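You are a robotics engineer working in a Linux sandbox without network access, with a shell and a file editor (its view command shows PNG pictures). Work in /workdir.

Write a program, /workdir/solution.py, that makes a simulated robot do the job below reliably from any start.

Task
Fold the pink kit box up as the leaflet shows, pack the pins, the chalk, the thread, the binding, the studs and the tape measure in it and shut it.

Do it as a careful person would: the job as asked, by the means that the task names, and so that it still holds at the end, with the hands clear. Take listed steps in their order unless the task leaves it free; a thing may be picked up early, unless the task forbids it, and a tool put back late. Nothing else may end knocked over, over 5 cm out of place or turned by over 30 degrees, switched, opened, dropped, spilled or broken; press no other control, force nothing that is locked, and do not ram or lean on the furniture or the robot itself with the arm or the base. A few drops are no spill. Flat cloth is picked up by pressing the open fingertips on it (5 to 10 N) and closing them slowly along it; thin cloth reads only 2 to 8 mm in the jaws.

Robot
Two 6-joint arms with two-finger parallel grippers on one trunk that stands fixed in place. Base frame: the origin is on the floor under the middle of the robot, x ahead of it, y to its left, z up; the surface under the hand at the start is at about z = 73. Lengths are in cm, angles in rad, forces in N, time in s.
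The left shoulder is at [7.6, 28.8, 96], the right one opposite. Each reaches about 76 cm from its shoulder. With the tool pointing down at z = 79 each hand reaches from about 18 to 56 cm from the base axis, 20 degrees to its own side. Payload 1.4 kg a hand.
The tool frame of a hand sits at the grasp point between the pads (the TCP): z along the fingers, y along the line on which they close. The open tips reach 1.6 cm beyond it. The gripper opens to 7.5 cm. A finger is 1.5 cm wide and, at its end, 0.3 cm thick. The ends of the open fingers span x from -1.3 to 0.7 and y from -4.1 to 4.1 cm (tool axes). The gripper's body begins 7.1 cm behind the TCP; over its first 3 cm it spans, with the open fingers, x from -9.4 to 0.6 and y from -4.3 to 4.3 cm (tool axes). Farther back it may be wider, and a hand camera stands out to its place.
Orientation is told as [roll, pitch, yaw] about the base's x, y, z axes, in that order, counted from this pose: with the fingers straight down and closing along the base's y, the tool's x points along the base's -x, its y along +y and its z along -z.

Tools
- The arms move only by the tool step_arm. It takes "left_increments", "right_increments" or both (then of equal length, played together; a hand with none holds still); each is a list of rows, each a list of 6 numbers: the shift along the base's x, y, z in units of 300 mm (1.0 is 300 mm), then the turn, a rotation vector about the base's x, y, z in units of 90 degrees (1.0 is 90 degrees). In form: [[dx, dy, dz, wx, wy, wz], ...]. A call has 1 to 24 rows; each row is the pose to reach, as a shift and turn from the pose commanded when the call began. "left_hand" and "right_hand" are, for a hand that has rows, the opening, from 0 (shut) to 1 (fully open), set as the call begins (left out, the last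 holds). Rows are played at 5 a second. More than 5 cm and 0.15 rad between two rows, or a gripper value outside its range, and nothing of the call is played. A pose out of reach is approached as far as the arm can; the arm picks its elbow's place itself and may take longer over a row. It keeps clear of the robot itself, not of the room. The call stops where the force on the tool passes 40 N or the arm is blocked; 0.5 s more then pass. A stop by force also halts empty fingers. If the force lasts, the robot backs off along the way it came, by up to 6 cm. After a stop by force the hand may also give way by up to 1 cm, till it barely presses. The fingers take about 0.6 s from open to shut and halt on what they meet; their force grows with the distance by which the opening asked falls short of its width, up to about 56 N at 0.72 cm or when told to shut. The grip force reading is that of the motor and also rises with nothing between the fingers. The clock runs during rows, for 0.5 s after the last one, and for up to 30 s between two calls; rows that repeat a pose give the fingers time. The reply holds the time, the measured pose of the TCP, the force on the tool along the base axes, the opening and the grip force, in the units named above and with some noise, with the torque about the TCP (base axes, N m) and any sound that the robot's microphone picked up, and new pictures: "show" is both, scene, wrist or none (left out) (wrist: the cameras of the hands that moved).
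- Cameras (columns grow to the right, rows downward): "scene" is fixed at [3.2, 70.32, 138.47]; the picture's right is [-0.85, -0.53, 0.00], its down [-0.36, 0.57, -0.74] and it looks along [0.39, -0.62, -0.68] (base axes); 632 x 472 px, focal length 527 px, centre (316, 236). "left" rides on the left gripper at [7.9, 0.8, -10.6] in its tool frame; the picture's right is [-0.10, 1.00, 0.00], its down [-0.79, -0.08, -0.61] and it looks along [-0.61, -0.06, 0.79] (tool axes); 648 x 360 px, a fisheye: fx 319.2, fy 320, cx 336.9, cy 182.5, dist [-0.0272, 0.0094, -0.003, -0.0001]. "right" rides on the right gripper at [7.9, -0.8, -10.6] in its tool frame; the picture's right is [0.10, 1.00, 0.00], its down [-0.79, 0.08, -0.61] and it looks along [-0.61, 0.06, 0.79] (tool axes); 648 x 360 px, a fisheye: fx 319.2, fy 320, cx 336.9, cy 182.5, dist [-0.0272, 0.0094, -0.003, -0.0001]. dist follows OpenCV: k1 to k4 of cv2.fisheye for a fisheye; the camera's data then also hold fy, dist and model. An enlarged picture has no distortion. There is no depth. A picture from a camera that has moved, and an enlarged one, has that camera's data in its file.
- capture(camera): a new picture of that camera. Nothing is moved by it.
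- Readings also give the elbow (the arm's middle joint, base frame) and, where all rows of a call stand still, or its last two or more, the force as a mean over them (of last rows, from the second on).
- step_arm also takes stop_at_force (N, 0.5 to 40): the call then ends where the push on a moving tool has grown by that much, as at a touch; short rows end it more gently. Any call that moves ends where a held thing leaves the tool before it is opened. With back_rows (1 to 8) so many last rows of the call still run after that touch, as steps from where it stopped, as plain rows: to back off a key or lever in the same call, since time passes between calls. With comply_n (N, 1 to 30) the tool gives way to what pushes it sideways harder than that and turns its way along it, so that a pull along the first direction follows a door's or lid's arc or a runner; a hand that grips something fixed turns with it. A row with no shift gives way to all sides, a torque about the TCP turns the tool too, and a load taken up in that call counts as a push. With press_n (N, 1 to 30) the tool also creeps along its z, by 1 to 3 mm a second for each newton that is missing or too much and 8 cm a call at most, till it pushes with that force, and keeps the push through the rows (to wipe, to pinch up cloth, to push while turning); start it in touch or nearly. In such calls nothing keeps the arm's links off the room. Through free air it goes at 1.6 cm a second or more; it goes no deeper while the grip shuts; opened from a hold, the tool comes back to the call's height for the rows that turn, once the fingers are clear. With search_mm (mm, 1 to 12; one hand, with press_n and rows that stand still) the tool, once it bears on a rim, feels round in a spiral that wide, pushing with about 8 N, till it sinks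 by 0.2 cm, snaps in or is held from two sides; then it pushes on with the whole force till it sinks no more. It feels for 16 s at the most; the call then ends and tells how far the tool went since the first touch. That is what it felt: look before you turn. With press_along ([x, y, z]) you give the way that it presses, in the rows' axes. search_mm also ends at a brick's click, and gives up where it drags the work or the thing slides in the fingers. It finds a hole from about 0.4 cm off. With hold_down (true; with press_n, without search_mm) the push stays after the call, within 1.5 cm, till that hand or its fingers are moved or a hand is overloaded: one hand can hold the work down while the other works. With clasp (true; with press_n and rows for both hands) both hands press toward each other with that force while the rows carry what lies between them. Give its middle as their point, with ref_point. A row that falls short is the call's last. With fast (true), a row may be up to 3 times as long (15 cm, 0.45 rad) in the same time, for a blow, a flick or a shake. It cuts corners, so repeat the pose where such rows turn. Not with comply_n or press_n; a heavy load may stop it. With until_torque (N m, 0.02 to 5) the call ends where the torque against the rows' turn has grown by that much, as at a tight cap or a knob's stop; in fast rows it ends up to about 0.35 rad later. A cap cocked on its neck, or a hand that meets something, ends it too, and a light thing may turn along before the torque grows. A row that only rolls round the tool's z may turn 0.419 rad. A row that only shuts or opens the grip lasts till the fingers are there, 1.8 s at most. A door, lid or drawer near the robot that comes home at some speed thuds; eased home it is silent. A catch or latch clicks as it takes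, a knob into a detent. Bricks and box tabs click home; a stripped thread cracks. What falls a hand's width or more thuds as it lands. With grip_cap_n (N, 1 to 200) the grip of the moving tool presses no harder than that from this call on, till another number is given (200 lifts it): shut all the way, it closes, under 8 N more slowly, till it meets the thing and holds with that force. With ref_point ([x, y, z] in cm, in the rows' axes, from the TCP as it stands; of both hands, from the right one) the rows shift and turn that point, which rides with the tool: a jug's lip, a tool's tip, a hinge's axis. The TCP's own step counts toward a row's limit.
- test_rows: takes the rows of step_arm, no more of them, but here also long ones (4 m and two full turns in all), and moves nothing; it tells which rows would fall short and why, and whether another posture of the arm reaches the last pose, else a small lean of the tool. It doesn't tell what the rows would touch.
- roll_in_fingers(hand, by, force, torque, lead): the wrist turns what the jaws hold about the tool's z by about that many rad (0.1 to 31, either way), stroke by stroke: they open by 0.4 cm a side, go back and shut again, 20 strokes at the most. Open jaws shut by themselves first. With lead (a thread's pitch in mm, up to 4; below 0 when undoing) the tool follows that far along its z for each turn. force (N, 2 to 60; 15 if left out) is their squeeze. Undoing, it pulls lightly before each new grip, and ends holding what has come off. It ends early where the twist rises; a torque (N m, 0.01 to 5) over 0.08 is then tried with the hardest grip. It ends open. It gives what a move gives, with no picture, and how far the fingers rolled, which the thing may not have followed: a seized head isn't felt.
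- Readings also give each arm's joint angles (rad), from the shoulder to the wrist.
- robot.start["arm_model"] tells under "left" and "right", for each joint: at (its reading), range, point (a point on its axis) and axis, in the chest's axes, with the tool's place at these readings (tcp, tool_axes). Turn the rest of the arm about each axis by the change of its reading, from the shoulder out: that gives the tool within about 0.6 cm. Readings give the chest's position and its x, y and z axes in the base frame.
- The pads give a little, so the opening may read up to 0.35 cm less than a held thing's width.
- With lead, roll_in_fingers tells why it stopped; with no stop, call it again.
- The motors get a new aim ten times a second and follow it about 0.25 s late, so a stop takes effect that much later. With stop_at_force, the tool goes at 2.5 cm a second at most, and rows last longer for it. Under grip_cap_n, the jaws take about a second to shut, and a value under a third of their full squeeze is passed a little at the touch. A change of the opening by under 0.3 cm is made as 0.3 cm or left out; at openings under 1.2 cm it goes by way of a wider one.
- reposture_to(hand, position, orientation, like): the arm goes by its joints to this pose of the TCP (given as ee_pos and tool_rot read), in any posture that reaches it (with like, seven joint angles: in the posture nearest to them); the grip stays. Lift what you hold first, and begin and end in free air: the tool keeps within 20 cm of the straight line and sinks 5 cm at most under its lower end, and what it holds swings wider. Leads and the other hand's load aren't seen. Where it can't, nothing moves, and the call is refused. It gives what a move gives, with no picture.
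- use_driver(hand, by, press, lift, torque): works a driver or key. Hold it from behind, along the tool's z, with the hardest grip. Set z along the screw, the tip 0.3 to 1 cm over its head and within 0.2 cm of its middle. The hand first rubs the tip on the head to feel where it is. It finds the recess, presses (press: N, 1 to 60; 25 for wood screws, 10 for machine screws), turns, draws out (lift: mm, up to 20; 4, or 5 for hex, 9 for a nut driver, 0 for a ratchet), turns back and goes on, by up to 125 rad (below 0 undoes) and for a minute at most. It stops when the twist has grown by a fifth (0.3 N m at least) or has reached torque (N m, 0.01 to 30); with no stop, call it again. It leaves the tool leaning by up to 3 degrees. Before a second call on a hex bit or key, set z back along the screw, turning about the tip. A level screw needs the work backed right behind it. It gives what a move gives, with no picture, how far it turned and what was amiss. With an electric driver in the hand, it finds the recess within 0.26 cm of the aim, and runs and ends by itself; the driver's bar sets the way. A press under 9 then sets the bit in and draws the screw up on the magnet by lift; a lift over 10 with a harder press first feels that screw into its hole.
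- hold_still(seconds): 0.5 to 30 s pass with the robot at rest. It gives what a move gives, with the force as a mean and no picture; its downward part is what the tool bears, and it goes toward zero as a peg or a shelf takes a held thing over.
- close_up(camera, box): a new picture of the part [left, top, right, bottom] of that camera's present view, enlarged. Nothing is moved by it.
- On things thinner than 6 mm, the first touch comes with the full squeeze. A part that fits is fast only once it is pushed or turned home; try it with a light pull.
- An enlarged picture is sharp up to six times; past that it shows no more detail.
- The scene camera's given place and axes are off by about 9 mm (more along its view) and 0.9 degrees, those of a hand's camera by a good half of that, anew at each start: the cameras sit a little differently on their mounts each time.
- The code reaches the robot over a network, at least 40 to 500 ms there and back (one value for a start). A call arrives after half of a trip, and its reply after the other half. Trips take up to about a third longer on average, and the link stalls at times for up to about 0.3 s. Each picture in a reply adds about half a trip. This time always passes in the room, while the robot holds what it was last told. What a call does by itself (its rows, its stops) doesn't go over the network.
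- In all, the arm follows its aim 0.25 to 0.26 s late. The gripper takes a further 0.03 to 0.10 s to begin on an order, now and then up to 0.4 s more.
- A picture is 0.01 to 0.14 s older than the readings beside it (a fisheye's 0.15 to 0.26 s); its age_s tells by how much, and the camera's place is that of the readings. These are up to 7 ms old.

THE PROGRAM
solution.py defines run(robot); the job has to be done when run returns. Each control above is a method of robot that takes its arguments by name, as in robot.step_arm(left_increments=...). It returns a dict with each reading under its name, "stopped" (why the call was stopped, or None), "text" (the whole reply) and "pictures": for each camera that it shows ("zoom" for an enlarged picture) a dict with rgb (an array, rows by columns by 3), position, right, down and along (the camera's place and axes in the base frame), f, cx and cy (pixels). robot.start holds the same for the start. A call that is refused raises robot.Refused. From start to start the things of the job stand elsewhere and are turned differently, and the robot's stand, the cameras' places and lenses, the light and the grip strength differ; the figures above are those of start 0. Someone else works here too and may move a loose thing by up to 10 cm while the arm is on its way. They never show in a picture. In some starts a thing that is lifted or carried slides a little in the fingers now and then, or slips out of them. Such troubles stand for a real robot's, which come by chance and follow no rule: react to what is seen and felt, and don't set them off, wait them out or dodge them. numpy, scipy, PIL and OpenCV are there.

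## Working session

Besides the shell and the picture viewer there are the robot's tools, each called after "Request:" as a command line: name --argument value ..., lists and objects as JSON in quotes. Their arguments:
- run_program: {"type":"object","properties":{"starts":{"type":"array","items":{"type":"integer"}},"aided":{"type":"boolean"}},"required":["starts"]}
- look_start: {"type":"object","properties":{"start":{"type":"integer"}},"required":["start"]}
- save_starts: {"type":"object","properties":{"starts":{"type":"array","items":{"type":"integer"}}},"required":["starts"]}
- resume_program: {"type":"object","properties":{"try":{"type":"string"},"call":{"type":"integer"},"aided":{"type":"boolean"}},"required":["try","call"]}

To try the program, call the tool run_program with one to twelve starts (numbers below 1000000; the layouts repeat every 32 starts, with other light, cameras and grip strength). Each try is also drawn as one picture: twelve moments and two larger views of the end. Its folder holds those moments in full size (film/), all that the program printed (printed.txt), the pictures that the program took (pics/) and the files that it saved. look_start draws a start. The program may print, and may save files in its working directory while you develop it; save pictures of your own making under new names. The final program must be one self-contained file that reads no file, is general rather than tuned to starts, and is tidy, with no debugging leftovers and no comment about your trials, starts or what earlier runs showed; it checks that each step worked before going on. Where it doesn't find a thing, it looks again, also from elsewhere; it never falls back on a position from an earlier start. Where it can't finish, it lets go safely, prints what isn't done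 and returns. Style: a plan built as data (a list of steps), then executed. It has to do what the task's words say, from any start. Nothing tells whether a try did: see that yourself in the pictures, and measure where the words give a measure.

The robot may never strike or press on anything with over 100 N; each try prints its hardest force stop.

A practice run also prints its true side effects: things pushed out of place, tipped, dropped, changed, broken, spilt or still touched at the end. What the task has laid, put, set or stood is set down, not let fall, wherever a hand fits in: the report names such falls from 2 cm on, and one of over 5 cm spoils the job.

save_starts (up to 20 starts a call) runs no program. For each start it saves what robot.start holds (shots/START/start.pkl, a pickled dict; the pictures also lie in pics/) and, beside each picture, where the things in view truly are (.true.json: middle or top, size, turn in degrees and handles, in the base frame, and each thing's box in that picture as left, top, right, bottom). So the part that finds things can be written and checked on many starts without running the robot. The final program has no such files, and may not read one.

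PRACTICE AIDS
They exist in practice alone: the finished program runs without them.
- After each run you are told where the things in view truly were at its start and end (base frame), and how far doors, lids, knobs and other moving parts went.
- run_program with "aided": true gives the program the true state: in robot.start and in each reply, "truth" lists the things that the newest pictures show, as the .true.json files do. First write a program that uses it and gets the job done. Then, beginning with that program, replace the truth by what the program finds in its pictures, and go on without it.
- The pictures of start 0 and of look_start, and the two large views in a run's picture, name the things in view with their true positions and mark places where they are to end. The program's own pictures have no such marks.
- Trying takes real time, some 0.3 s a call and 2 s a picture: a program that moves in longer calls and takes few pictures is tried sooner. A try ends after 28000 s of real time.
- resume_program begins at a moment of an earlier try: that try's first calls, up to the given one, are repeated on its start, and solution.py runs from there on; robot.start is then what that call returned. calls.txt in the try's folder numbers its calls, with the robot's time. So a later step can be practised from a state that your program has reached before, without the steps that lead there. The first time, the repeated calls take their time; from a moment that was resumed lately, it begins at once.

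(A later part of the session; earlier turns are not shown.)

Request:
run_program --starts '[7]'

```text
start 7: the program ran to its end; ended at 4 s after 9 calls; force stops 0; side effects: none; picture: runs/003_start7/film.png
truly, at the start (base frame, cm): pink kit box middle [29.8, 8.7, 73.1], turned -71.0 degrees; pins middle [30.0, -22.8, 74.8], turned 62.0 degrees; pink kit box inside top [29.9, 8.8, 73.3], turned -71.0 degrees; chalk middle [42.7, -19.3, 74.7], turned 52.0 degrees; thread middle [45.4, -32.2, 74.8], turned 66.0 degrees; binding middle [50.4, -24.0, 74.8], turned 55.0 degrees; studs middle [35.0, -14.6, 74.8], turned 58.0 degrees; tape measure middle [37.8, -27.3, 74.8], turned 58.0 degrees; small work board middle [40.2, -23.4, 73.4], turned 58.0 degrees; pink kit box front wall middle [19.8, 5.3, 73.1], turned to -0.0 degrees (shut 90.0, open 0.0); pink kit box right side middle [34.0, -3.6, 73.1], turned to 0.0 degrees (shut 90.0, open 0.0); pink kit box right front ear middle [23.9, -7.1, 73.1], turned to -0.0 degrees (shut 90.0, open 0.0); pink kit box wall top middle [17.2, 4.4, 73.1], turned to -0.0 degrees (shut 90.0, open 0.0); pink kit box inner wall middle [14.7, 3.5, 73.1], turned to -0.0 degrees (shut 90.0, open 0.0); pink kit box back wall middle [39.8, 12.2, 73.1], turned to -0.0 degrees (shut 90.0, open 0.0); pink kit box right back ear middle [44.0, -0.2, 73.1], turned to 0.0 degrees (shut 90.0, open 0.0)
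truly, at the end (base frame, cm): pink kit box middle [29.8, 8.7, 73.1], turned -71.0 degrees; pins middle [30.0, -22.8, 74.8], turned 62.0 degrees; pink kit box inside top [29.9, 8.8, 73.3], turned -71.0 degrees; chalk middle [42.7, -19.3, 74.7], turned 52.0 degrees; thread middle [45.4, -32.2, 74.8], turned 66.0 degrees; binding middle [50.4, -24.0, 74.8], turned 55.0 degrees; studs middle [35.0, -14.6, 74.8], turned 58.0 degrees; tape measure middle [37.8, -27.3, 74.8], turned 58.0 degrees; small work board middle [40.2, -23.4, 73.4], turned 58.0 degrees; pink kit box front wall middle [19.8, 5.3, 73.1], turned to -0.0 degrees (shut 90.0, open 0.0); pink kit box right side middle [34.0, -3.6, 73.1], turned to 0.0 degrees (shut 90.0, open 0.0); pink kit box right front ear middle [23.9, -7.1, 73.1], turned to -0.0 degrees (shut 90.0, open 0.0); pink kit box wall top middle [17.2, 4.4, 73.1], turned to -0.0 degrees (shut 90.0, open 0.0); pink kit box inner wall middle [14.7, 3.5, 73.1], turned to -0.0 degrees (shut 90.0, open 0.0); pink kit box back wall middle [39.8, 12.2, 73.1], turned to -0.0 degrees (shut 90.0, open 0.0); pink kit box right back ear middle [44.0, -0.2, 73.1], turned to 0.0 degrees (shut 90.0, open 0.0)
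truly, parts that move: pink kit box front wall turns from 90 (shut) to 0 (open) degrees: -0 at the start, -0 to -0 on the way, -0 at the end; pink kit box right side turns from 90 (shut) to 0 (open) degrees: 0 at the start, 0 to 0 on the way, 0 at the end; pink kit box right front ear turns from 90 (shut) to 0 (open) degrees: -0 at the start, -0 to -0 on the way, -0 at the end; pink kit box wall top turns from 90 (shut) to 0 (open) degrees: -0 at the start, -0 to -0 on the way, -0 at the end; pink kit box inner wall turns from 90 (shut) to 0 (open) degrees: -0 at the start, -0 to -0 on the way, -0 at the end; pink kit box back wall turns from 90 (shut) to 0 (open) degrees: -0 at the start, -0 to -0 on the way, -0 at the end; pink kit box right back ear turns from 90 (shut) to 0 (open) degrees: 0 at the start, 0 to 0 on the way, 0 at the end
 cy of its own {'position': array([ 39.69,  71.31, 138.59]), 'right': array([-0.9945, -0.1052,  0.    ]), 'down': array([-0.066 ,  0.6236, -0.7789]), 'along': array([ 0.0819, -0.7746, -0.6271]), 'f': 967.3, 'cx': 573.7, 'cy': 301.4, 'age_s': 0.028}
3.93 times; it has an f, cx and cy of its own {'position': array([ 39.69,  71.31, 138.59]), 'right': array([-0.9945, -0.1052,  0.    ]), 'down': array([-0.066 ,  0.6236, -0.7789]), 'along': array([ 0.0819, -0.7746, -0.6271]), 'f': 2095.7, 'cx': 1242.9, 'cy': 416.9, 'age_s': 0.033}
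4.29 times; it has an f, cx and cy of its own {'position': array([ 39.69,  71.31, 138.59]), 'right': array([-0.9945, -0.1052,  0.    ]), 'down': array([-0.066 ,  0.6236, -0.7789]), 'along': array([ 0.0819, -0.7746, -0.6271]), 'f': 2286.3, 'cx': 1242.8, 'cy': 583.6, 'age_s': 0.025}
3.93 times; it has an f, cx and cy of its own {'position': array([ 39.69,  71.31, 138.59]), 'right': array([-0.9945, -0.1052,  0.    ]), 'down': array([-0.066 ,  0.6236, -0.7789]), 'along': array([ 0.0819, -0.7746, -0.6271]), 'f': 2095.7, 'cx': 870.6, 'cy': 613.6, 'age_s': 0.044}
4.72 times; it has an f, cx and cy of its own {'position': array([ 39.69,  71.31, 138.59]), 'right': array([-0.9945, -0.1052,  0.    ]), 'down': array([-0.066 ,  0.6236, -0.7789]), 'along': array([ 0.0819, -0.7746, -0.6271]), 'f': 2514.9, 'cx': 1491.5, 'cy': 169.9, 'age_s': 0.036}
4.72 times; it has an f, cx and cy of its own {'position': array([ 39.69,  71.31, 138.59]), 'right': array([-0.9945, -0.1052,  0.    ]), 'down': array([-0.066 ,  0.6236, -0.7789]), 'along': array([ 0.0819, -0.7746, -0.6271]), 'f': 2514.9, 'cx': 1217.5, 'cy': 358.7, 'age_s': 0.021}
4.29 times; it has an f, cx and cy of its own {'position': array([ 39.69,  71.31, 138.59]), 'right': array([-0.9945, -0.1052,  0.    ]), 'down': array([-0.066 ,  0.6236, -0.7789]), 'along': array([ 0.0819, -0.7746, -0.6271]), 'f': 2286.3, 'cx': 835.2, 'cy': 454.8, 'age_s': 0.03}
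5.24 times; it has an f, cx and cy of its own {'position': array([ 39.69,  71.31, 138.59]), 'right': array([-0.9945, -0.1052,  0.    ]), 'down': array([-0.066 ,  0.6236, -0.7789]), 'along': array([ 0.0819, -0.7746, -0.6271]), 'f': 2794.3, 'cx': 1632.4, 'cy': -21.0, 'age_s': 0.048}
5.24 times; it has an f, cx and cy of its own {'position': array([ 39.69,  71.31, 138.59]), 'right': array([-0.9945, -0.1052,  0.    ]), 'down': array([-0.066 ,  0.6236, -0.7789]), 'along': array([ 0.0819, -0.7746, -0.6271]), 'f': 2794.3, 'cx': 1212.8, 'cy': 83.9, 'age_s': 0.04}
```

```bash
cd /workdir; ls -R runs; python3 -c "
from PIL import Image
import glob
d='runs/003_start7/'
fs=sorted(glob.glob(d+'**/z*.png',recursive=True))
print(fs)
W=Image.new('RGB',(3*600,3*480))
for i,f in enumerate(fs[:9]): W.paste(Image.open(f),((i%3)*600,(i//3)*480))
W.save('/tmp/a.png')
"
```

```text
runs:
003_start7

runs/003_start7:
calls.txt
film
film.png
pics
printed.txt
solution.py
z0.png
z1.png
z2.png
z3.png
z4.png
z5.png
z6.png
z7.png
z8.png

runs/003_start7/film:
00_0s.png
01_0s.png
02_0s.png
03_0s.png
04_0s.png
05_0s.png
06_4s.png
07_4s.png
08_4s.png
09_4s.png
10_4s.png
11_4s.png

runs/003_start7/pics:
000_left.json
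000_left.png
000_right.json
000_right.png
000_scene.json
000_scene.png
001_zoom.json
001_zoom.png
002_zoom.json
002_zoom.png
003_zoom.json
003_zoom.png
004_zoom.json
004_zoom.png
005_zoom.json
005_zoom.png
006_zoom.json
006_zoom.png
007_zoom.json
007_zoom.png
008_zoom.json
008_zoom.png
009_zoom.json
009_zoom.png
['runs/003_start7/z0.png', 'runs/003_start7/z1.png', 'runs/003_start7/z2.png', 'runs/003_start7/z3.png', 'runs/003_start7/z4.png', 'runs/003_start7/z5.png', 'runs/003_start7/z6.png', 'runs/003_start7/z7.png', 'runs/003_start7/z8.png']
```

View /tmp/a.png

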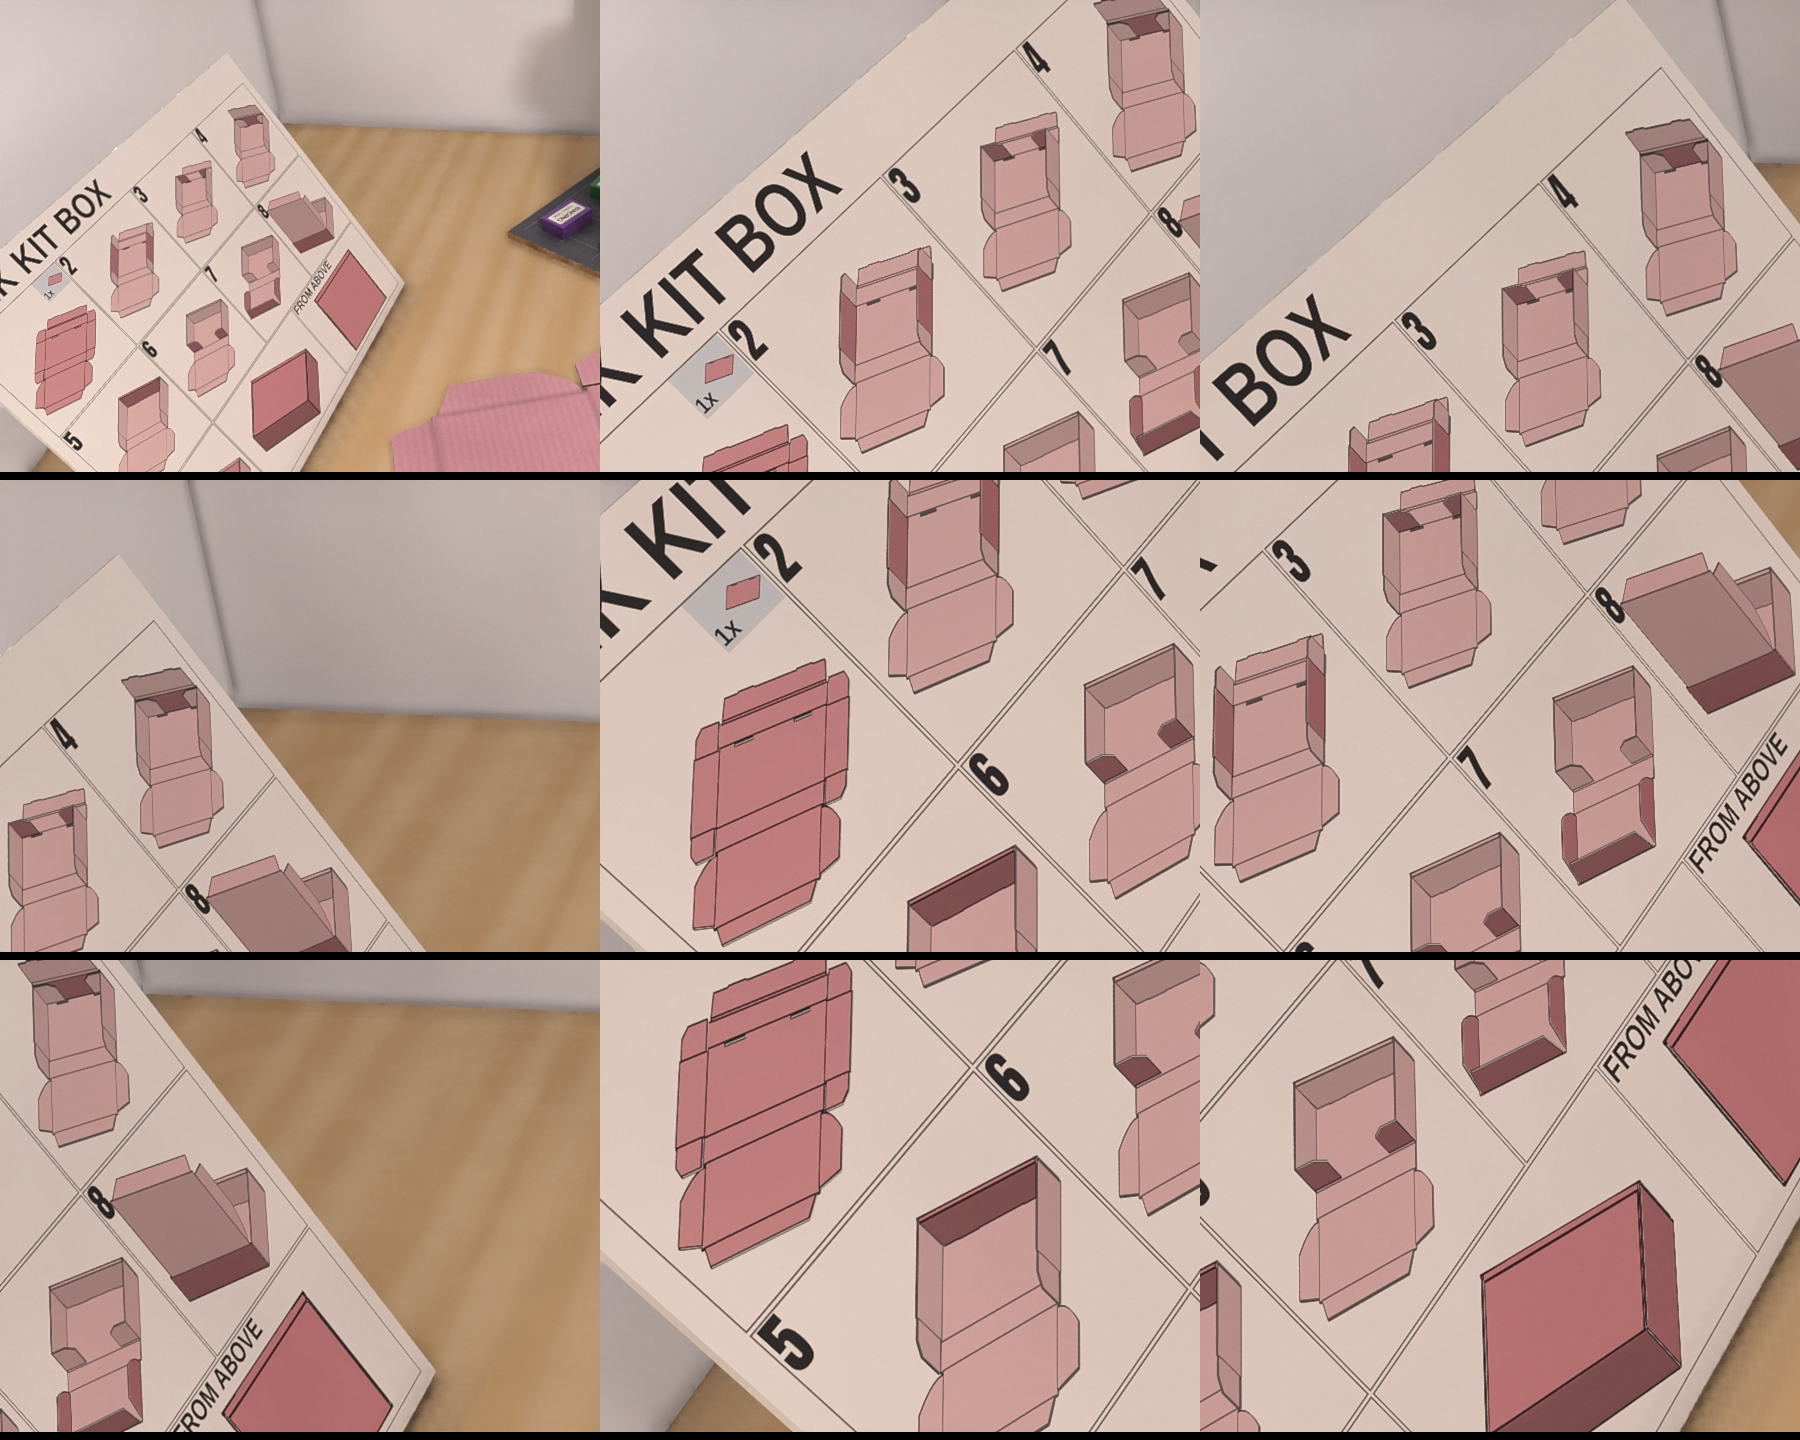

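```bash
cd /workdir; cat > geo.py <<'E'
import json,numpy as np
acc={}
for s in range(32):
    d={}
    for c in ['scene','left','right']:
        for t in json.load(open(f'shots/{s}/pics/000_{c}.true.json'))['things']:
            d[t['name']]=t
    b=d['pink kit box']; a=np.radians(b['yaw']); c=np.array(b['centre'])
    R=np.array([[np.cos(a),-np.sin(a),0],[np.sin(a),np.cos(a),0],[0,0,1]])
    for n,t in d.items():
        if 'pink' not in n: continue
        for k in ['centre','pivot','top']:
            if k in t: acc.setdefault((n,k),[]).append(R.T@(np.array(t[k])-c))
        if 'handles' in t:
            for i,h in enumerate(t['handles']): acc.setdefault((n,'h%d'%i),[]).append(R.T@(np.array(h)-c))
        if 'axis' in t: acc.setdefault((n,'axis'),[]).append(R.T@np.array(t['axis']))
        if 'shut_open' in t: acc.setdefault((n,'so'),[]).append(np.array(t['shut_open']))
for k in sorted(acc):
    v=np.array(acc[k]); print(k,len(v),v.mean(0).round(2),v.std(0).round(2))
acc={}
for s in range(32):
    d={}
    for c in ['scene','left','right']:
        for t in json.load(open(f'shots/{s}/pics/000_{c}.true.json'))['things']:
            d[t['name']]=t
    if 'small work board' not in d: continue
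    b=d['small work board']; a=np.radians(b['yaw']); c=np.array(b['centre'])
    R=np.array([[np.cos(a),-np.sin(a),0],[np.sin(a),np.cos(a),0],[0,0,1]])
    for n,t in d.items():
        if 'pink' in n: continue
        acc.setdefault(n,[]).append(list(R.T@(np.array(t['centre'])-c))+[(t['yaw']-b['yaw']+180)%360-180]+t['size'])
for k in sorted(acc):
    v=np.array(acc[k]); print(k,len(v),v.mean(0).round(2),v.std(0).round(2))
import pickle
for s in range(32):
    st=pickle.load(open(f'shots/{s}/start.pkl','rb'))
    print(s,st['left_ee_pos'],st['right_ee_pos'],st['chest position'],st['pictures']['scene']['position'],st['pictures']['scene']['f'],st['pictures']['scene']['rgb'].shape,st['pictures']['left']['f'],st['pictures']['left']['rgb'].shape, st['pictures']['left'].get('model'))
E
python3 geo.py
```

```text
('pink kit box', 'centre') 32 [0. 0. 0.] [0. 0. 0.]
('pink kit box back wall', 'axis') 17 [1. 0. 0.] [0. 0. 0.]
('pink kit box back wall', 'centre') 17 [-1.000e-02  1.058e+01  0.000e+00] [0.08 0.04 0.  ]
('pink kit box back wall', 'pivot') 17 [-0.01  8.16  0.  ] [0.08 0.03 0.  ]
('pink kit box back wall', 'so') 17 [90.  0.] [0. 0.]
('pink kit box front wall', 'axis') 31 [-1. -0.  0.] [0.   0.01 0.  ]
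('pink kit box front wall', 'centre') 31 [  0.   -10.58   0.  ] [0.06 0.04 0.  ]
('pink kit box front wall', 'pivot') 31 [ 0.01 -8.16  0.  ] [0.05 0.04 0.  ]
('pink kit box front wall', 'so') 31 [90.  0.] [0. 0.]
('pink kit box inner wall', 'axis') 29 [-1. -0.  0.] [0.   0.01 0.  ]
('pink kit box inner wall', 'centre') 29 [ 1.0e-02 -1.6e+01  0.0e+00] [0.08 0.04 0.  ]
('pink kit box inner wall', 'h0') 29 [ 1.000e-02 -1.757e+01  0.000e+00] [0.09 0.03 0.  ]
('pink kit box inner wall', 'pivot') 29 [ 1.000e-02 -1.364e+01  0.000e+00] [0.08 0.04 0.  ]
('pink kit box inner wall', 'so') 29 [90.  0.] [0. 0.]
('pink kit box inside', 'top') 32 [-0.    0.17  0.2 ] [0.05 0.04 0.  ]
('pink kit box left back ear', 'axis') 9 [1. 0. 0.] [0.   0.01 0.  ]
('pink kit box left back ear', 'centre') 9 [-13.05  10.51   0.  ] [0.1  0.09 0.  ]
('pink kit box left back ear', 'h0') 9 [-12.09  12.55   0.  ] [0.13 0.11 0.  ]
('pink kit box left back ear', 'pivot') 9 [-13.14   7.8    0.  ] [0.08 0.07 0.  ]
('pink kit box left back ear', 'so') 9 [90.  0.] [0. 0.]
('pink kit box left front ear', 'axis') 24 [-1. -0.  0.] [0.   0.01 0.  ]
('pink kit box left front ear', 'centre') 24 [-13.05 -10.75   0.  ] [0.07 0.07 0.  ]
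('pink kit box left front ear', 'h0') 24 [-12.08 -13.02   0.  ] [0.09 0.07 0.  ]
('pink kit box left front ear', 'pivot') 24 [-13.12  -7.82   0.  ] [0.06 0.07 0.  ]
('pink kit box left front ear', 'so') 24 [90.  0.] [0. 0.]
('pink kit box left lid wing', 'axis') 4 [-0.  1.  0.] [0.01 0.   0.  ]
('pink kit box left lid wing', 'centre') 4 [-12.07  20.92   0.  ] [0.13 0.06 0.  ]
('pink kit box left lid wing', 'h0') 4 [-13.4   22.01   0.  ] [0.14 0.06 0.  ]
('pink kit box left lid wing', 'pivot') 4 [-10.18  20.62   0.  ] [0.15 0.07 0.  ]
('pink kit box left lid wing', 'so') 4 [90.  0.] [0. 0.]
('pink kit box left side', 'axis') 21 [-0.  1.  0.] [0.01 0.   0.  ]
('pink kit box left side', 'centre') 21 [-1.306e+01 -1.000e-02  0.000e+00] [0.04 0.09 0.  ]
('pink kit box left side', 'pivot') 21 [-10.65  -0.     0.  ] [0.05 0.06 0.  ]
('pink kit box left side', 'so') 21 [90.  0.] [0. 0.]
('pink kit box lid', 'axis') 1 [1. 0. 0.] [0. 0. 0.]
('pink kit box lid', 'centre') 1 [-0.11 20.58  0.  ] [0. 0. 0.]
('pink kit box lid', 'pivot') 1 [-0.09 12.98  0.  ] [0. 0. 0.]
('pink kit box lid', 'so') 1 [90.  0.] [0. 0.]
('pink kit box lid flap', 'axis') 1 [1. 0. 0.] [0. 0. 0.]
('pink kit box lid flap', 'centre') 1 [-0.07 30.2   0.  ] [0. 0. 0.]
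('pink kit box lid flap', 'h0') 1 [-0.12 31.5   0.  ] [0. 0. 0.]
('pink kit box lid flap', 'pivot') 1 [-0.03 28.23  0.  ] [0. 0. 0.]
('pink kit box lid flap', 'so') 1 [90.  0.] [0. 0.]
('pink kit box right back ear', 'axis') 12 [1. 0. 0.] [0. 0. 0.]
('pink kit box right back ear', 'centre') 12 [13.04 10.53  0.  ] [0.06 0.09 0.  ]
('pink kit box right back ear', 'h0') 12 [12.6  12.59  0.  ] [0.09 0.07 0.  ]
('pink kit box right back ear', 'pivot') 12 [13.11  7.84  0.  ] [0.05 0.09 0.  ]
('pink kit box right back ear', 'so') 12 [90.  0.] [0. 0.]
('pink kit box right front ear', 'axis') 25 [-1. -0.  0.] [0. 0. 0.]
('pink kit box right front ear', 'centre') 25 [ 13.06 -10.73   0.  ] [0.07 0.09 0.  ]
('pink kit box right front ear', 'h0') 25 [ 12.62 -13.02   0.  ] [0.08 0.08 0.  ]
('pink kit box right front ear', 'pivot') 25 [13.13 -7.81  0.  ] [0.04 0.09 0.  ]
('pink kit box right front ear', 'so') 25 [90.  0.] [0. 0.]
('pink kit box right lid wing', 'axis') 2 [ 0.01 -1.    0.  ] [0. 0. 0.]
('pink kit box right lid wing', 'centre') 2 [11.87 21.    0.  ] [0.11 0.08 0.  ]
('pink kit box right lid wing', 'h0') 2 [13.22 22.16  0.  ] [0.09 0.06 0.  ]
('pink kit box right lid wing', 'pivot') 2 [10.06 20.7   0.  ] [0.08 0.08 0.  ]
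('pink kit box right lid wing', 'so') 2 [90.  0.] [0. 0.]
('pink kit box right side', 'axis') 23 [ 0. -1.  0.] [0. 0. 0.]
('pink kit box right side', 'centre') 23 [1.306e+01 1.000e-02 0.000e+00] [0.04 0.08 0.  ]
('pink kit box right side', 'pivot') 23 [10.64  0.    0.  ] [0.05 0.07 0.  ]
('pink kit box right side', 'so') 23 [90.  0.] [0. 0.]
('pink kit box wall top', 'axis') 31 [-1. -0.  0.] [0.   0.01 0.  ]
('pink kit box wall top', 'centre') 31 [ 1.000e-02 -1.333e+01  0.000e+00] [0.07 0.03 0.  ]
('pink kit box wall top', 'pivot') 31 [  0.02 -12.96   0.  ] [0.06 0.04 0.  ]
('pink kit box wall top', 'so') 31 [90.  0.] [0. 0.]
binding 26 [ 4.81 -9.    1.4  -3.    5.4   3.4   1.8 ] [0.06 0.04 0.   0.   0.   0.   0.  ]
chalk 26 [ 4.8  0.   1.3 -6.   5.   4.   1.7] [0.04 0.03 0.   0.   0.   0.   0.  ]
pins 26 [-4.79  8.99  1.4   4.    5.4   3.6   1.8 ] [0.07 0.04 0.   0.   0.   0.   0.  ]
small work board 26 [ 0.   0.   0.   0.  20.  28.   0.9] [0. 0. 0. 0. 0. 0. 0.]
studs 26 [4.81 8.99 1.4  0.   4.5  4.5  1.8 ] [0.06 0.04 0.   0.   0.   0.   0.  ]
tape measure 26 [-4.6  0.   1.4  0.   5.2  4.8  1.8] [0.04 0.05 0.   0.   0.   0.   0.  ]
thread 26 [-4.8 -9.   1.4  8.   5.6  3.8  1.9] [0.05 0.04 0.   0.   0.   0.   0.  ]
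0 [32.62, 7.28, 94.38] [30.14, -25.47, 96.73] [0.0, -0.01, 96.0] [  3.2   70.32 138.47] 527.1 (472, 632, 3) 319.2 (360, 648, 3) fisheye
1 [27.15, -2.39, 94.49] [27.88, -37.8, 100.86] [0.0, 0.01, 96.0] [-59.34  87.75 200.24] 648.4 (472, 632, 3) 319.2 (360, 648, 3) fisheye
2 [32.13, 22.81, 97.21] [27.95, -43.46, 94.03] [0.0, -0.02, 96.0] [ 13.52  -0.64 185.58] 495.5 (472, 632, 3) 319.2 (360, 648, 3) fisheye
3 [25.71, 8.4, 99.42] [31.1, -11.91, 94.38] [0.0, -0.01, 96.0] [ 20.25 111.24 157.01] 648.4 (472, 632, 3) 319.2 (360, 648, 3) fisheye
4 [25.33, 10.21, 101.87] [27.36, -44.77, 93.94] [-0.01, 0.0, 96.0] [ 39.54 -18.67 184.23] 439.9 (472, 632, 3) 319.2 (360, 648, 3) fisheye
5 [27.16, 3.78, 97.09] [32.78, -21.51, 97.29] [0.01, -0.0, 96.0] [ 21.47  87.84 148.49] 447.2 (472, 632, 3) 319.2 (360, 648, 3) fisheye
6 [25.64, 9.04, 99.53] [38.59, -27.54, 94.35] [-0.0, 0.0, 96.03] [ 44.55  59.21 155.57] 450.8 (472, 632, 3) 319.2 (360, 648, 3) fisheye
7 [27.32, 1.89, 94.34] [34.84, -30.16, 94.27] [0.0, -0.01, 96.01] [ 39.69  71.31 138.59] 532.8 (472, 632, 3) 319.2 (360, 648, 3) fisheye
8 [31.46, 10.7, 94.32] [29.19, -16.17, 99.09] [-0.01, 0.01, 95.99] [-12.28  87.42 123.47] 481.6 (472, 632, 3) 319.2 (360, 648, 3) fisheye
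9 [27.28, 2.32, 94.31] [30.62, -24.82, 101.11] [-0.01, -0.01, 96.01] [ 32.08  72.27 141.76] 505.1 (472, 632, 3) 319.2 (360, 648, 3) fisheye
10 [31.77, 9.94, 94.34] [29.9, -14.26, 100.35] [-0.0, 0.01, 95.99] [ 31.17  75.98 144.18] 549.1 (472, 632, 3) 319.2 (360, 648, 3) fisheye
11 [32.24, 8.34, 94.3] [32.58, -22.29, 94.24] [-0.01, 0.0, 95.99] [ 11.58  86.31 174.74] 648.4 (472, 632, 3) 319.2 (360, 648, 3) fisheye
12 [26.08, 8.45, 99.33] [33.18, -21.37, 94.37] [-0.0, 0.01, 96.01] [-15.25 104.99 156.07] 640.8 (472, 632, 3) 319.2 (360, 648, 3) fisheye
13 [31.9, 10.24, 94.39] [27.91, -18.34, 102.09] [-0.0, 0.01, 96.0] [ 37.08  82.8  145.8 ] 419.7 (472, 632, 3) 319.2 (360, 648, 3) fisheye
14 [26.97, 3.89, 98.64] [31.08, -24.26, 101.66] [-0.01, -0.01, 96.0] [ 42.32  81.88 136.79] 457.1 (472, 632, 3) 319.2 (360, 648, 3) fisheye
15 [27.3, 1.17, 94.42] [30.52, -25.0, 94.34] [0.01, -0.01, 96.0] [ 24.41  75.52 143.67] 590.4 (472, 632, 3) 319.2 (360, 648, 3) fisheye
16 [27.09, 3.4, 99.58] [28.05, -27.66, 94.3] [0.02, -0.01, 95.99] [ 29.51  77.12 137.93] 500.0 (472, 632, 3) 319.2 (360, 648, 3) fisheye
17 [27.05, -3.0, 94.52] [27.72, -32.37, 94.35] [-0.01, -0.0, 96.0] [-52.86 163.01 208.64] 648.4 (472, 632, 3) 319.2 (360, 648, 3) fisheye
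18 [31.94, 9.06, 94.22] [34.43, -19.47, 97.28] [-0.02, 0.02, 96.0] [ 41.1   76.16 134.42] 515.0 (472, 632, 3) 319.2 (360, 648, 3) fisheye
19 [36.6, 14.82, 94.32] [31.38, -11.07, 99.06] [0.02, -0.0, 96.02] [-12.   104.08 161.08] 648.4 (472, 632, 3) 319.2 (360, 648, 3) fisheye
20 [27.07, 4.24, 98.89] [33.94, -26.2, 94.27] [-0.01, -0.01, 96.01] [ 23.74  99.18 161.16] 648.4 (472, 632, 3) 319.2 (360, 648, 3) fisheye
21 [26.98, 3.91, 98.9] [34.31, -27.92, 96.44] [-0.0, 0.01, 96.01] [-36.11 120.91 203.89] 648.4 (472, 632, 3) 319.2 (360, 648, 3) fisheye
22 [26.05, 8.47, 99.85] [34.99, -18.23, 94.34] [-0.0, -0.01, 95.99] [ 28.84  87.75 141.26] 466.6 (472, 632, 3) 319.2 (360, 648, 3) fisheye
23 [27.04, 3.39, 99.53] [31.18, -24.37, 94.35] [-0.01, 0.03, 95.98] [ 17.02 110.82 154.64] 648.4 (472, 632, 3) 319.2 (360, 648, 3) fisheye
24 [26.55, 5.98, 97.57] [38.76, -24.37, 94.29] [-0.01, -0.0, 95.99] [ 30.13  79.9  152.18] 421.2 (472, 632, 3) 319.2 (360, 648, 3) fisheye
25 [26.72, 6.11, 96.98] [33.77, -20.37, 97.76] [-0.0, 0.01, 96.03] [  0.44  96.08 165.49] 648.4 (472, 632, 3) 319.2 (360, 648, 3) fisheye
26 [30.75, 13.05, 100.22] [27.81, -18.49, 101.9] [0.0, 0.01, 95.99] [ 22.31  90.41 144.64] 462.9 (472, 632, 3) 319.2 (360, 648, 3) fisheye
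27 [27.16, 3.12, 94.41] [34.04, -19.92, 97.41] [0.0, 0.0, 96.0] [ 12.38  69.17 153.31] 406.7 (472, 632, 3) 319.2 (360, 648, 3) fisheye
28 [27.36, 0.99, 94.36] [29.57, -26.09, 94.24] [0.01, 0.0, 96.0] [ 33.52  60.22 151.1 ] 516.2 (472, 632, 3) 319.2 (360, 648, 3) fisheye
29 [26.06, 7.93, 101.09] [34.71, -18.3, 94.23] [0.01, 0.0, 96.0] [  3.38  79.93 134.18] 563.9 (472, 632, 3) 319.2 (360, 648, 3) fisheye
30 [32.07, 9.2, 94.4] [32.55, -22.37, 96.59] [0.01, 0.01, 95.98] [ 40.58  83.51 144.74] 424.5 (472, 632, 3) 319.2 (360, 648, 3) fisheye
31 [32.45, 8.15, 94.24] [28.21, -17.91, 100.53] [0.01, -0.0, 96.01] [ 10.01  72.98 141.57] 509.1 (472, 632, 3) 319.2 (360, 648, 3) fisheye
```

```bash
cd /workdir
cat > solution.py <<'E'
import numpy as np, time
from PIL import Image
from scipy.spatial.transform import Rotation as Rot
def run(robot):
    print([a for a in dir(robot) if not a.startswith('_')])
    t=time.time()
    r=robot.step_arm(left_increments=[[0.1*i/3,0.1*i/3,0,0,0,0] for i in range(1,7)],left_hand=0.0,show='none')
    print({k:v for k,v in r.items() if k not in('pictures',)})
    print(time.time()-t)
    def zoom(n):
        r=robot.capture(camera='scene')
        p=r['pictures']['scene']
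        q=np.array(last['left_ee_pos'])+[2,0,5]-p['position']
        u=p['cx']+p['f']*q@p['right']/(q@p['along']); v=p['cy']+p['f']*q@p['down']/(q@p['along'])
        print(r['text'])
        r=robot.close_up(camera='scene',box=[int(u-100),int(v-75),int(u+100),int(v+75)])
        Image.fromarray(r['pictures']['zoom']['rgb']).save(f'z{n}.png')
    last=robot.step_arm(left_increments=[[0.1*i/3,0.1*i/3,-0.1*i/3,0,0,0] for i in range(1,7)],show='none')
    zoom(0)
    last=robot.step_arm(left_increments=[[0,0,0,0,0,-i/12] for i in range(1,13)],show='wrist')
    print(last['text'])
    zoom(1)
    last=robot.step_arm(left_increments=[[0,0,0,0,0,0] for i in range(1,6)],left_hand=1.0,show='wrist')
    zoom(2)
    last=robot.step_arm(left_increments=[[0,0,0,0,0,i/12] for i in range(1,13)],show='none')
    zoom(3)
    last=robot.step_arm(left_increments=[[0,0,0,0,0,i/12] for i in range(1,13)],show='none')
    zoom(4)
    last=robot.step_arm(left_increments=[[0,0,0,0,0,0] for i in range(1,6)],left_hand=0.0,show='none')
    zoom(5)
    print(last['text'])
    print(robot.test_rows(right_increments=[[0.2,1.5,-0.6,0,0,0]]))
    print(time.time()-t)
E
```

```text
(no output)
```

Request:
run_program --starts '[7]' --aided true

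```text
start 7: the program ran to its end; ended at 23 s after 20 calls; force stops 0; side effects: none; picture: runs/004_start7/film.png
truly, at the start (base frame, cm): pink kit box middle [29.8, 8.7, 73.1], turned -71.0 degrees; pins middle [30.0, -22.8, 74.8], turned 62.0 degrees; pink kit box inside top [29.9, 8.8, 73.3], turned -71.0 degrees; chalk middle [42.7, -19.3, 74.7], turned 52.0 degrees; thread middle [45.4, -32.2, 74.8], turned 66.0 degrees; binding middle [50.4, -24.0, 74.8], turned 55.0 degrees; studs middle [35.0, -14.6, 74.8], turned 58.0 degrees; tape measure middle [37.8, -27.3, 74.8], turned 58.0 degrees; small work board middle [40.2, -23.4, 73.4], turned 58.0 degrees; pink kit box front wall middle [19.8, 5.3, 73.1], turned to -0.0 degrees (shut 90.0, open 0.0); pink kit box right side middle [34.0, -3.6, 73.1], turned to 0.0 degrees (shut 90.0, open 0.0); pink kit box right front ear middle [23.9, -7.1, 73.1], turned to -0.0 degrees (shut 90.0, open 0.0); pink kit box wall top middle [17.2, 4.4, 73.1], turned to -0.0 degrees (shut 90.0, open 0.0); pink kit box inner wall middle [14.7, 3.5, 73.1], turned to -0.0 degrees (shut 90.0, open 0.0); pink kit box back wall middle [39.8, 12.2, 73.1], turned to -0.0 degrees (shut 90.0, open 0.0); pink kit box right back ear middle [44.0, -0.2, 73.1], turned to 0.0 degrees (shut 90.0, open 0.0)
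truly, at the end (base frame, cm): pink kit box middle [29.8, 8.7, 73.1], turned -71.0 degrees; pins middle [30.0, -22.8, 74.8], turned 62.0 degrees; pink kit box inside top [29.9, 8.8, 73.3], turned -71.0 degrees; chalk middle [42.7, -19.3, 74.7], turned 52.0 degrees; thread middle [45.4, -32.2, 74.8], turned 66.0 degrees; binding middle [50.4, -24.0, 74.8], turned 55.0 degrees; studs middle [35.0, -14.6, 74.8], turned 58.0 degrees; tape measure middle [37.8, -27.3, 74.8], turned 58.0 degrees; pink kit box back wall middle [39.8, 12.2, 73.1], turned to -0.0 degrees (shut 90.0, open 0.0); pink kit box lid middle [49.3, 15.5, 73.1], turned to 0.0 degrees (shut 90.0, open 0.0); pink kit box left back ear middle [35.5, 24.5, 73.1], turned to 0.0 degrees (shut 90.0, open 0.0); pink kit box left lid wing middle [45.7, 27.0, 73.1], turned to 0.0 degrees (shut 90.0, open 0.0); pink kit box right back ear middle [44.0, -0.2, 73.1], turned to 0.0 degrees (shut 90.0, open 0.0); pink kit box left side middle [25.5, 21.1, 73.1], turned to 0.0 degrees (shut 90.0, open 0.0); small work board middle [40.2, -23.4, 73.4], turned 58.0 degrees; pink kit box right lid wing middle [53.5, 4.2, 73.1], turned to 0.0 degrees (shut 90.0, open 0.0)
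truly, parts that move: pink kit box front wall turns from 90 (shut) to 0 (open) degrees: -0 at the start, -0 to -0 on the way, -0 at the end; pink kit box right side turns from 90 (shut) to 0 (open) degrees: 0 at the start, 0 to 0 on the way, 0 at the end; pink kit box right front ear turns from 90 (shut) to 0 (open) degrees: -0 at the start, -0 to -0 on the way, -0 at the end; pink kit box wall top turns from 90 (shut) to 0 (open) degrees: -0 at the start, -0 to -0 on the way, -0 at the end; pink kit box inner wall turns from 90 (shut) to 0 (open) degrees: -0 at the start, -0 to -0 on the way, -0 at the end; pink kit box back wall turns from 90 (shut) to 0 (open) degrees: -0 at the start, -0 to -0 on the way, -0 at the end; pink kit box right back ear turns from 90 (shut) to 0 (open) degrees: 0 at the start, 0 to 0 on the way, 0 at the end; pink kit box left side turns from 90 (shut) to 0 (open) degrees: 0 at the start, 0 to 0 on the way, 0 at the end
6.3, 0.3], 'yaw': -71.0, 'tilt': 0, 'foot_top_z': [73.0, 73.3]}, {'name': 'pins', 'centre': [30.0, -22.8, 74.8], 'size': [5.4, 3.6, 1.8], 'yaw': 62.0, 'tilt': 0, 'foot_top_z': [73.9, 75.7]}, {'name': 'pink kit box inside', 'top': [29.9, 8.8, 73.3], 'size': [18.6, 12.6], 'yaw': -71.0}, {'name': 'chalk', 'centre': [42.7, -19.3, 74.7], 'size': [5.0, 4.0, 1.7], 'yaw': 52.0, 'tilt': 0, 'foot_top_z': [73.9, 75.6]}, {'name': 'thread', 'centre': [45.4, -32.2, 74.8], 'size': [5.6, 3.8, 1.9], 'yaw': 66.0, 'tilt': 0, 'foot_top_z': [73.9, 75.8]}, {'name': 'binding', 'centre': [50.4, -24.0, 74.8], 'size': [5.4, 3.4, 1.8], 'yaw': 55.0, 'tilt': 0, 'foot_top_z': [73.9, 75.7]}, {'name': 'studs', 'centre': [35.0, -14.6, 74.8], 'size': [4.5, 4.5, 1.8], 'yaw': 58.0, 'tilt': 0, 'foot_top_z': [73.9, 75.7]}, {'name': 'tape measure', 'centre': [37.8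, -27.3, 74.8], 'size': [5.2, 4.8, 1.8], 'yaw': 58.0, 'tilt': 0, 'foot_top_z': [73.9, 75.7]}, {'name': 'pink kit box back wall', 'centre': [39.8, 12.2, 73.1], 'moves': 'turns', 'axis': [0.33, -0.95, 0.0], 'pivot': [37.5, 11.4, 73.1], 'now': -0.0, 'shut_open': [90.0, 0.0]}, {'name': 'pink kit box lid', 'centre': [49.3, 15.5, 73.1], 'moves': 'turns', 'axis': [0.33, -0.95, 0.0], 'pivot': [42.0, 13.0, 73.1], 'now': 0.0, 'shut_open': [90.0, 0.0]}, {'name': 'pink kit box left back ear', 'centre': [35.5, 24.5, 73.1], 'handles': [[37.7, 24.3, 73.1]], 'moves': 'turns', 'axis': [0.33, -0.95, 0.0], 'pivot': [32.9, 23.7, 73.1], 'now': 0.0, 'shut_open': [90.0, 0.0]}, {'name': 'pink kit box left lid wing', 'centre': [45.7, 27.0, 73.1], 'handles': [[46.2, 28.6, 73.1]], 'moves': 'turns', 'axis': [0.95, 0.33, 0.0], 'pivot': [46.0, 25.1, 73.1], 'now': 0.0, 'shut_open': [90.0, 0.0]}, {'name': 'pink kit box right back ear', 'centre': [44.0, -0.2, 73.1], 'handles': [[45.8, 0.9, 73.1]], 'moves': 'turns', 'axis': [0.33, -0.95, 0.0], 'pivot': [41.5, -1.1, 73.1], 'now': 0.0, 'shut_open': [90.0, 0.0]}, {'name': 'pink kit box left side', 'centre': [25.5, 21.1, 73.1], 'moves': 'turns', 'axis': [0.95, 0.33, 0.0], 'pivot': [26.3, 18.8, 73.1], 'now': 0.0, 'shut_open': [90.0, 0.0]}, {'name': 'small work board', 'centre': [40.2, -23.4, 73.4], 'size': [20.0, 28.0, 0.9], 'yaw': 58.0, 'tilt': 0, 'foot_top_z': [73.0, 73.9]}, {'name': 'pink kit box right lid wing', 'centre': [53.5, 4.2, 73.1], 'handles': [[55.0, 3.3, 73.1]], 'moves': 'turns', 'axis': [-0.95, -0.33, 0.0], 'pivot': [52.6, 5.8, 73.1], 'now': 0.0, 'shut_open': [90.0, 0.0]}], 'pictures': {}}
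15.592391967773438
```

```bash
cd /workdir; d=$(ls -d runs/* | tail -1); cut -c1-1500 $d/printed.txt | head -70; cat $d/calls.txt; python3 -c "
from PIL import Image
import glob,sys
d='$d/'
fs=sorted(glob.glob(d+'z*.png'))
W=Image.new('RGB',(3*632,2*472))
for i,f in enumerate(fs[:9]): W.paste(Image.open(f),((i%3)*632,(i//3)*472))
W.save('/tmp/a.png')
"
```

```text
['Refused', 'start']
{'stopped': None, 'text': "time: 1.9\nleft_ee_pos: [33.25, 7.84, 94.29]\nleft_tool_rot: [-0.002, -0.012, -0.002]\nleft_wrist_force: [-4.6, 2.0, -1.3]\nleft_moment: [0.05, -0.04, 0.02]\nleft_grip_width: 0.0\nleft_grasp_force: 40.6\nleft_joint angles: [0.613, 0.438, 0.0, 1.435, 1.258, 1.576, 0.611]\nleft_elbow: [16.79, 22.39, 119.89]\nright_ee_pos: [34.84, -30.14, 94.27]\nright_tool_rot: [0.005, 0.0, 0.007]\nright_wrist_force: [-0.1, 1.0, -0.2]\nright_moment: [0.02, 0.01, -0.01]\nright_grip_width: 7.51\nright_grasp_force: 0.0\nright_joint angles: [-0.005, 0.237, 0.0, 1.707, 1.196, 1.566, -0.012]\nright_elbow: [14.2, -30.0, 121.71]\nleft joints allow a turn about the tool's z of: [2.793, -1.396]\nchest position: [0.0, -0.01, 96.01]\nchest axes: [[1.0, 0.0, 0.0], [0.0, 1.0, 0.0], [0.0, 0.0, 1.0]]", 'time': 1.9, 'left_ee_pos': [33.25, 7.84, 94.29], 'left_tool_rot': [-0.002, -0.012, -0.002], 'left_wrist_force': [-4.6, 2.0, -1.3], 'left_moment': [0.05, -0.04, 0.02], 'left_grip_width': 0.0, 'left_grasp_force': 40.6, 'left_joint angles': [0.613, 0.438, 0.0, 1.435, 1.258, 1.576, 0.611], 'left_elbow': [16.79, 22.39, 119.89], 'right_ee_pos': [34.84, -30.14, 94.27], 'right_tool_rot': [0.005, 0.0, 0.007], 'right_wrist_force': [-0.1, 1.0, -0.2], 'right_moment': [0.02, 0.01, -0.01], 'right_grip_width': 7.51, 'right_grasp_force': 0.0, 'right_joint angles': [-0.005, 0.237, 0.0, 1.707, 1.196, 1.566, -0.012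], 'right_elbow': [14.2, -30.0, 121.71], "left joints allow a turn about the tool's z of":
0.5789809226989746
taken
time: 7.9
left_ee_pos: [39.34, 14.01, 88.16]
left_tool_rot: [-0.007, -0.004, -1.562]
left_wrist_force: [-5.9, 3.7, -1.0]
left_moment: [-0.03, -0.05, 0.07]
left_grip_width: 0.0
left_grasp_force: 40.9
left_joint angles: [0.545, 0.513, 0.0, 1.571, 1.063, 1.564, -1.018]
left_elbow: [18.82, 22.19, 119.01]
right_ee_pos: [34.84, -30.14, 94.27]
right_tool_rot: [0.005, 0.0, 0.007]
right_wrist_force: [0.3, 0.4, 0.0]
right_moment: [0.01, 0.04, -0.05]
right_grip_width: 7.51
right_grasp_force: 0.1
right_joint angles: [-0.005, 0.237, 0.0, 1.707, 1.196, 1.566, -0.012]
right_elbow: [14.2, -30.0, 121.71]
left joints allow a turn about the tool's z of: [0.873, -3.142]
chest position: [0.0, -0.01, 96.01]
chest axes: [[1.0, 0.0, 0.0], [0.0, 1.0, 0.0], [0.0, 0.0, 1.0]]
taken
taken
taken
taken
taken
time: 21.7
left_ee_pos: [39.24, 13.95, 88.1]
left_tool_rot: [0.003, -0.009, 1.567]
left_wrist_force: [-1.5, 0.7, -0.6]
left_mean force: [-0.48, 0.24, -0.62]
left_moment: [0.0, -0.05, -0.04]
left_grip_width: 0.0
left_grasp_force: 40.8
left_joint angles: [0.34, 0.372, 0.0, 1.778, 0.997, 1.578, 1.909]
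left_elbow: [16.91, 26.11, 120.62]
right_ee_pos: [34.85, -30.14, 94.27]
right_tool_rot: [0.005, -0.002, 0.007]
right_wrist_force: [0.9, 0.7, -0.1]
right_mean force: [-0.02, -0.04, -0.11]
right_moment: [0.02, -0.04, -0.01]
right_grip_width: 7.51
right_grasp_force: 0.0
right_joint angles: [-0.005, 0.237, 0.0, 1.707, 1.196, 1.566, -0.012]
right_elbow: [14.2, -30.0, 121.71]
left joints allow a turn about the tool's z of: [4.189, 0.0]
chest position: [0.0, -0.01, 96.01]
chest axes: [[1.0, 0.0, 0.0], [0.0, 1.0, 0.0], [0.0, 0.0, 1.0]]
{'stopped': None, 'text': 'right hand would fall short: row 1 (row 1: the arm would meet the other arm; short by 13.4 cm and 0.0 rad; no clear posture reaches the last pose from here)', 'right hand would fall short': 'row 1 (row 1: the arm would meet the other arm; short by 13.4 cm and 0.0 rad; no clear posture reaches the last pose from here)', 'truth': [{'name': 'pink kit box', 'centre': [29.8, 8.7, 73.1], 'size': [21.3, 16.3, 0.3], 'yaw': -71.0, 'tilt': 0, 'foot_top_z': [73.0, 73.3]}, {'name': 'pins', 'centre': [30.0, -22.8, 74.8], 'size': [5.4, 3.6, 1.8], 'yaw': 62.0, 'tilt': 0, 'foot_top_z': [73.9, 75.7]}, {'name': 'pink kit box inside', 'top': [29.9, 8.8, 73.3], 'size': [18.6, 12.6], 'yaw': -71.0}, {'name': 'chalk', 'centre': [42.7, -19.3, 74.7], 'size': [5.0, 4.0, 1.7], 'yaw': 52.0, 'tilt': 0, 'foot_top_z': [73.9, 75.6]}, {'name': 'thread', 'centre': [45.4, -32.2, 74.8], 'size': [5.6, 3.8, 1.9], 'yaw': 66.0, 'tilt': 0, 'foot_top_z': [73.9, 75.8]}, {'name': 'binding', 'centre': [50.4, -24.0, 74.8], 'size': [5.4, 3.4, 1.8], 'yaw': 55.0, 'tilt': 0, 'foot_top_z': [73.9, 75.7]}, {'name': 'studs', 'centre': [35.0, -14.6, 74.8], 'size': [4.5, 4.5, 1.8], 'yaw': 58.0, 'tilt': 0, 'foot_top_z': [73.9, 75.7]}, {'name': 'tape measure', 'centre': [37.8,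 -27.3, 74.8], 'size': [5.2, 4.8, 1.8], 'yaw': 58.0, 'tilt': 0, 'foot_top_z': [73.9, 75.7]}, {'name': 'pink kit box back wall', 'centre': [39.8, 12.2, 73.1], 'moves': 'turns', 'axis': [0.33, -0.95, 0.0], 'pivot': [37.5, 11.4, 73.1], '
15.592391967773438
1 1.9 s step_arm
2 3.8 s step_arm
3 4.0 s capture
4 4.3 s close_up
5 7.9 s step_arm
6 8.2 s capture
7 8.5 s close_up
8 10.9 s step_arm
9 11.2 s capture
10 11.5 s close_up
11 14.9 s step_arm
12 15.1 s capture
13 15.4 s close_up
14 18.8 s step_arm
15 19.1 s capture
16 19.4 s close_up
17 21.7 s step_arm
18 21.9 s capture
19 22.3 s close_up
20 22.8 s test_rows
```

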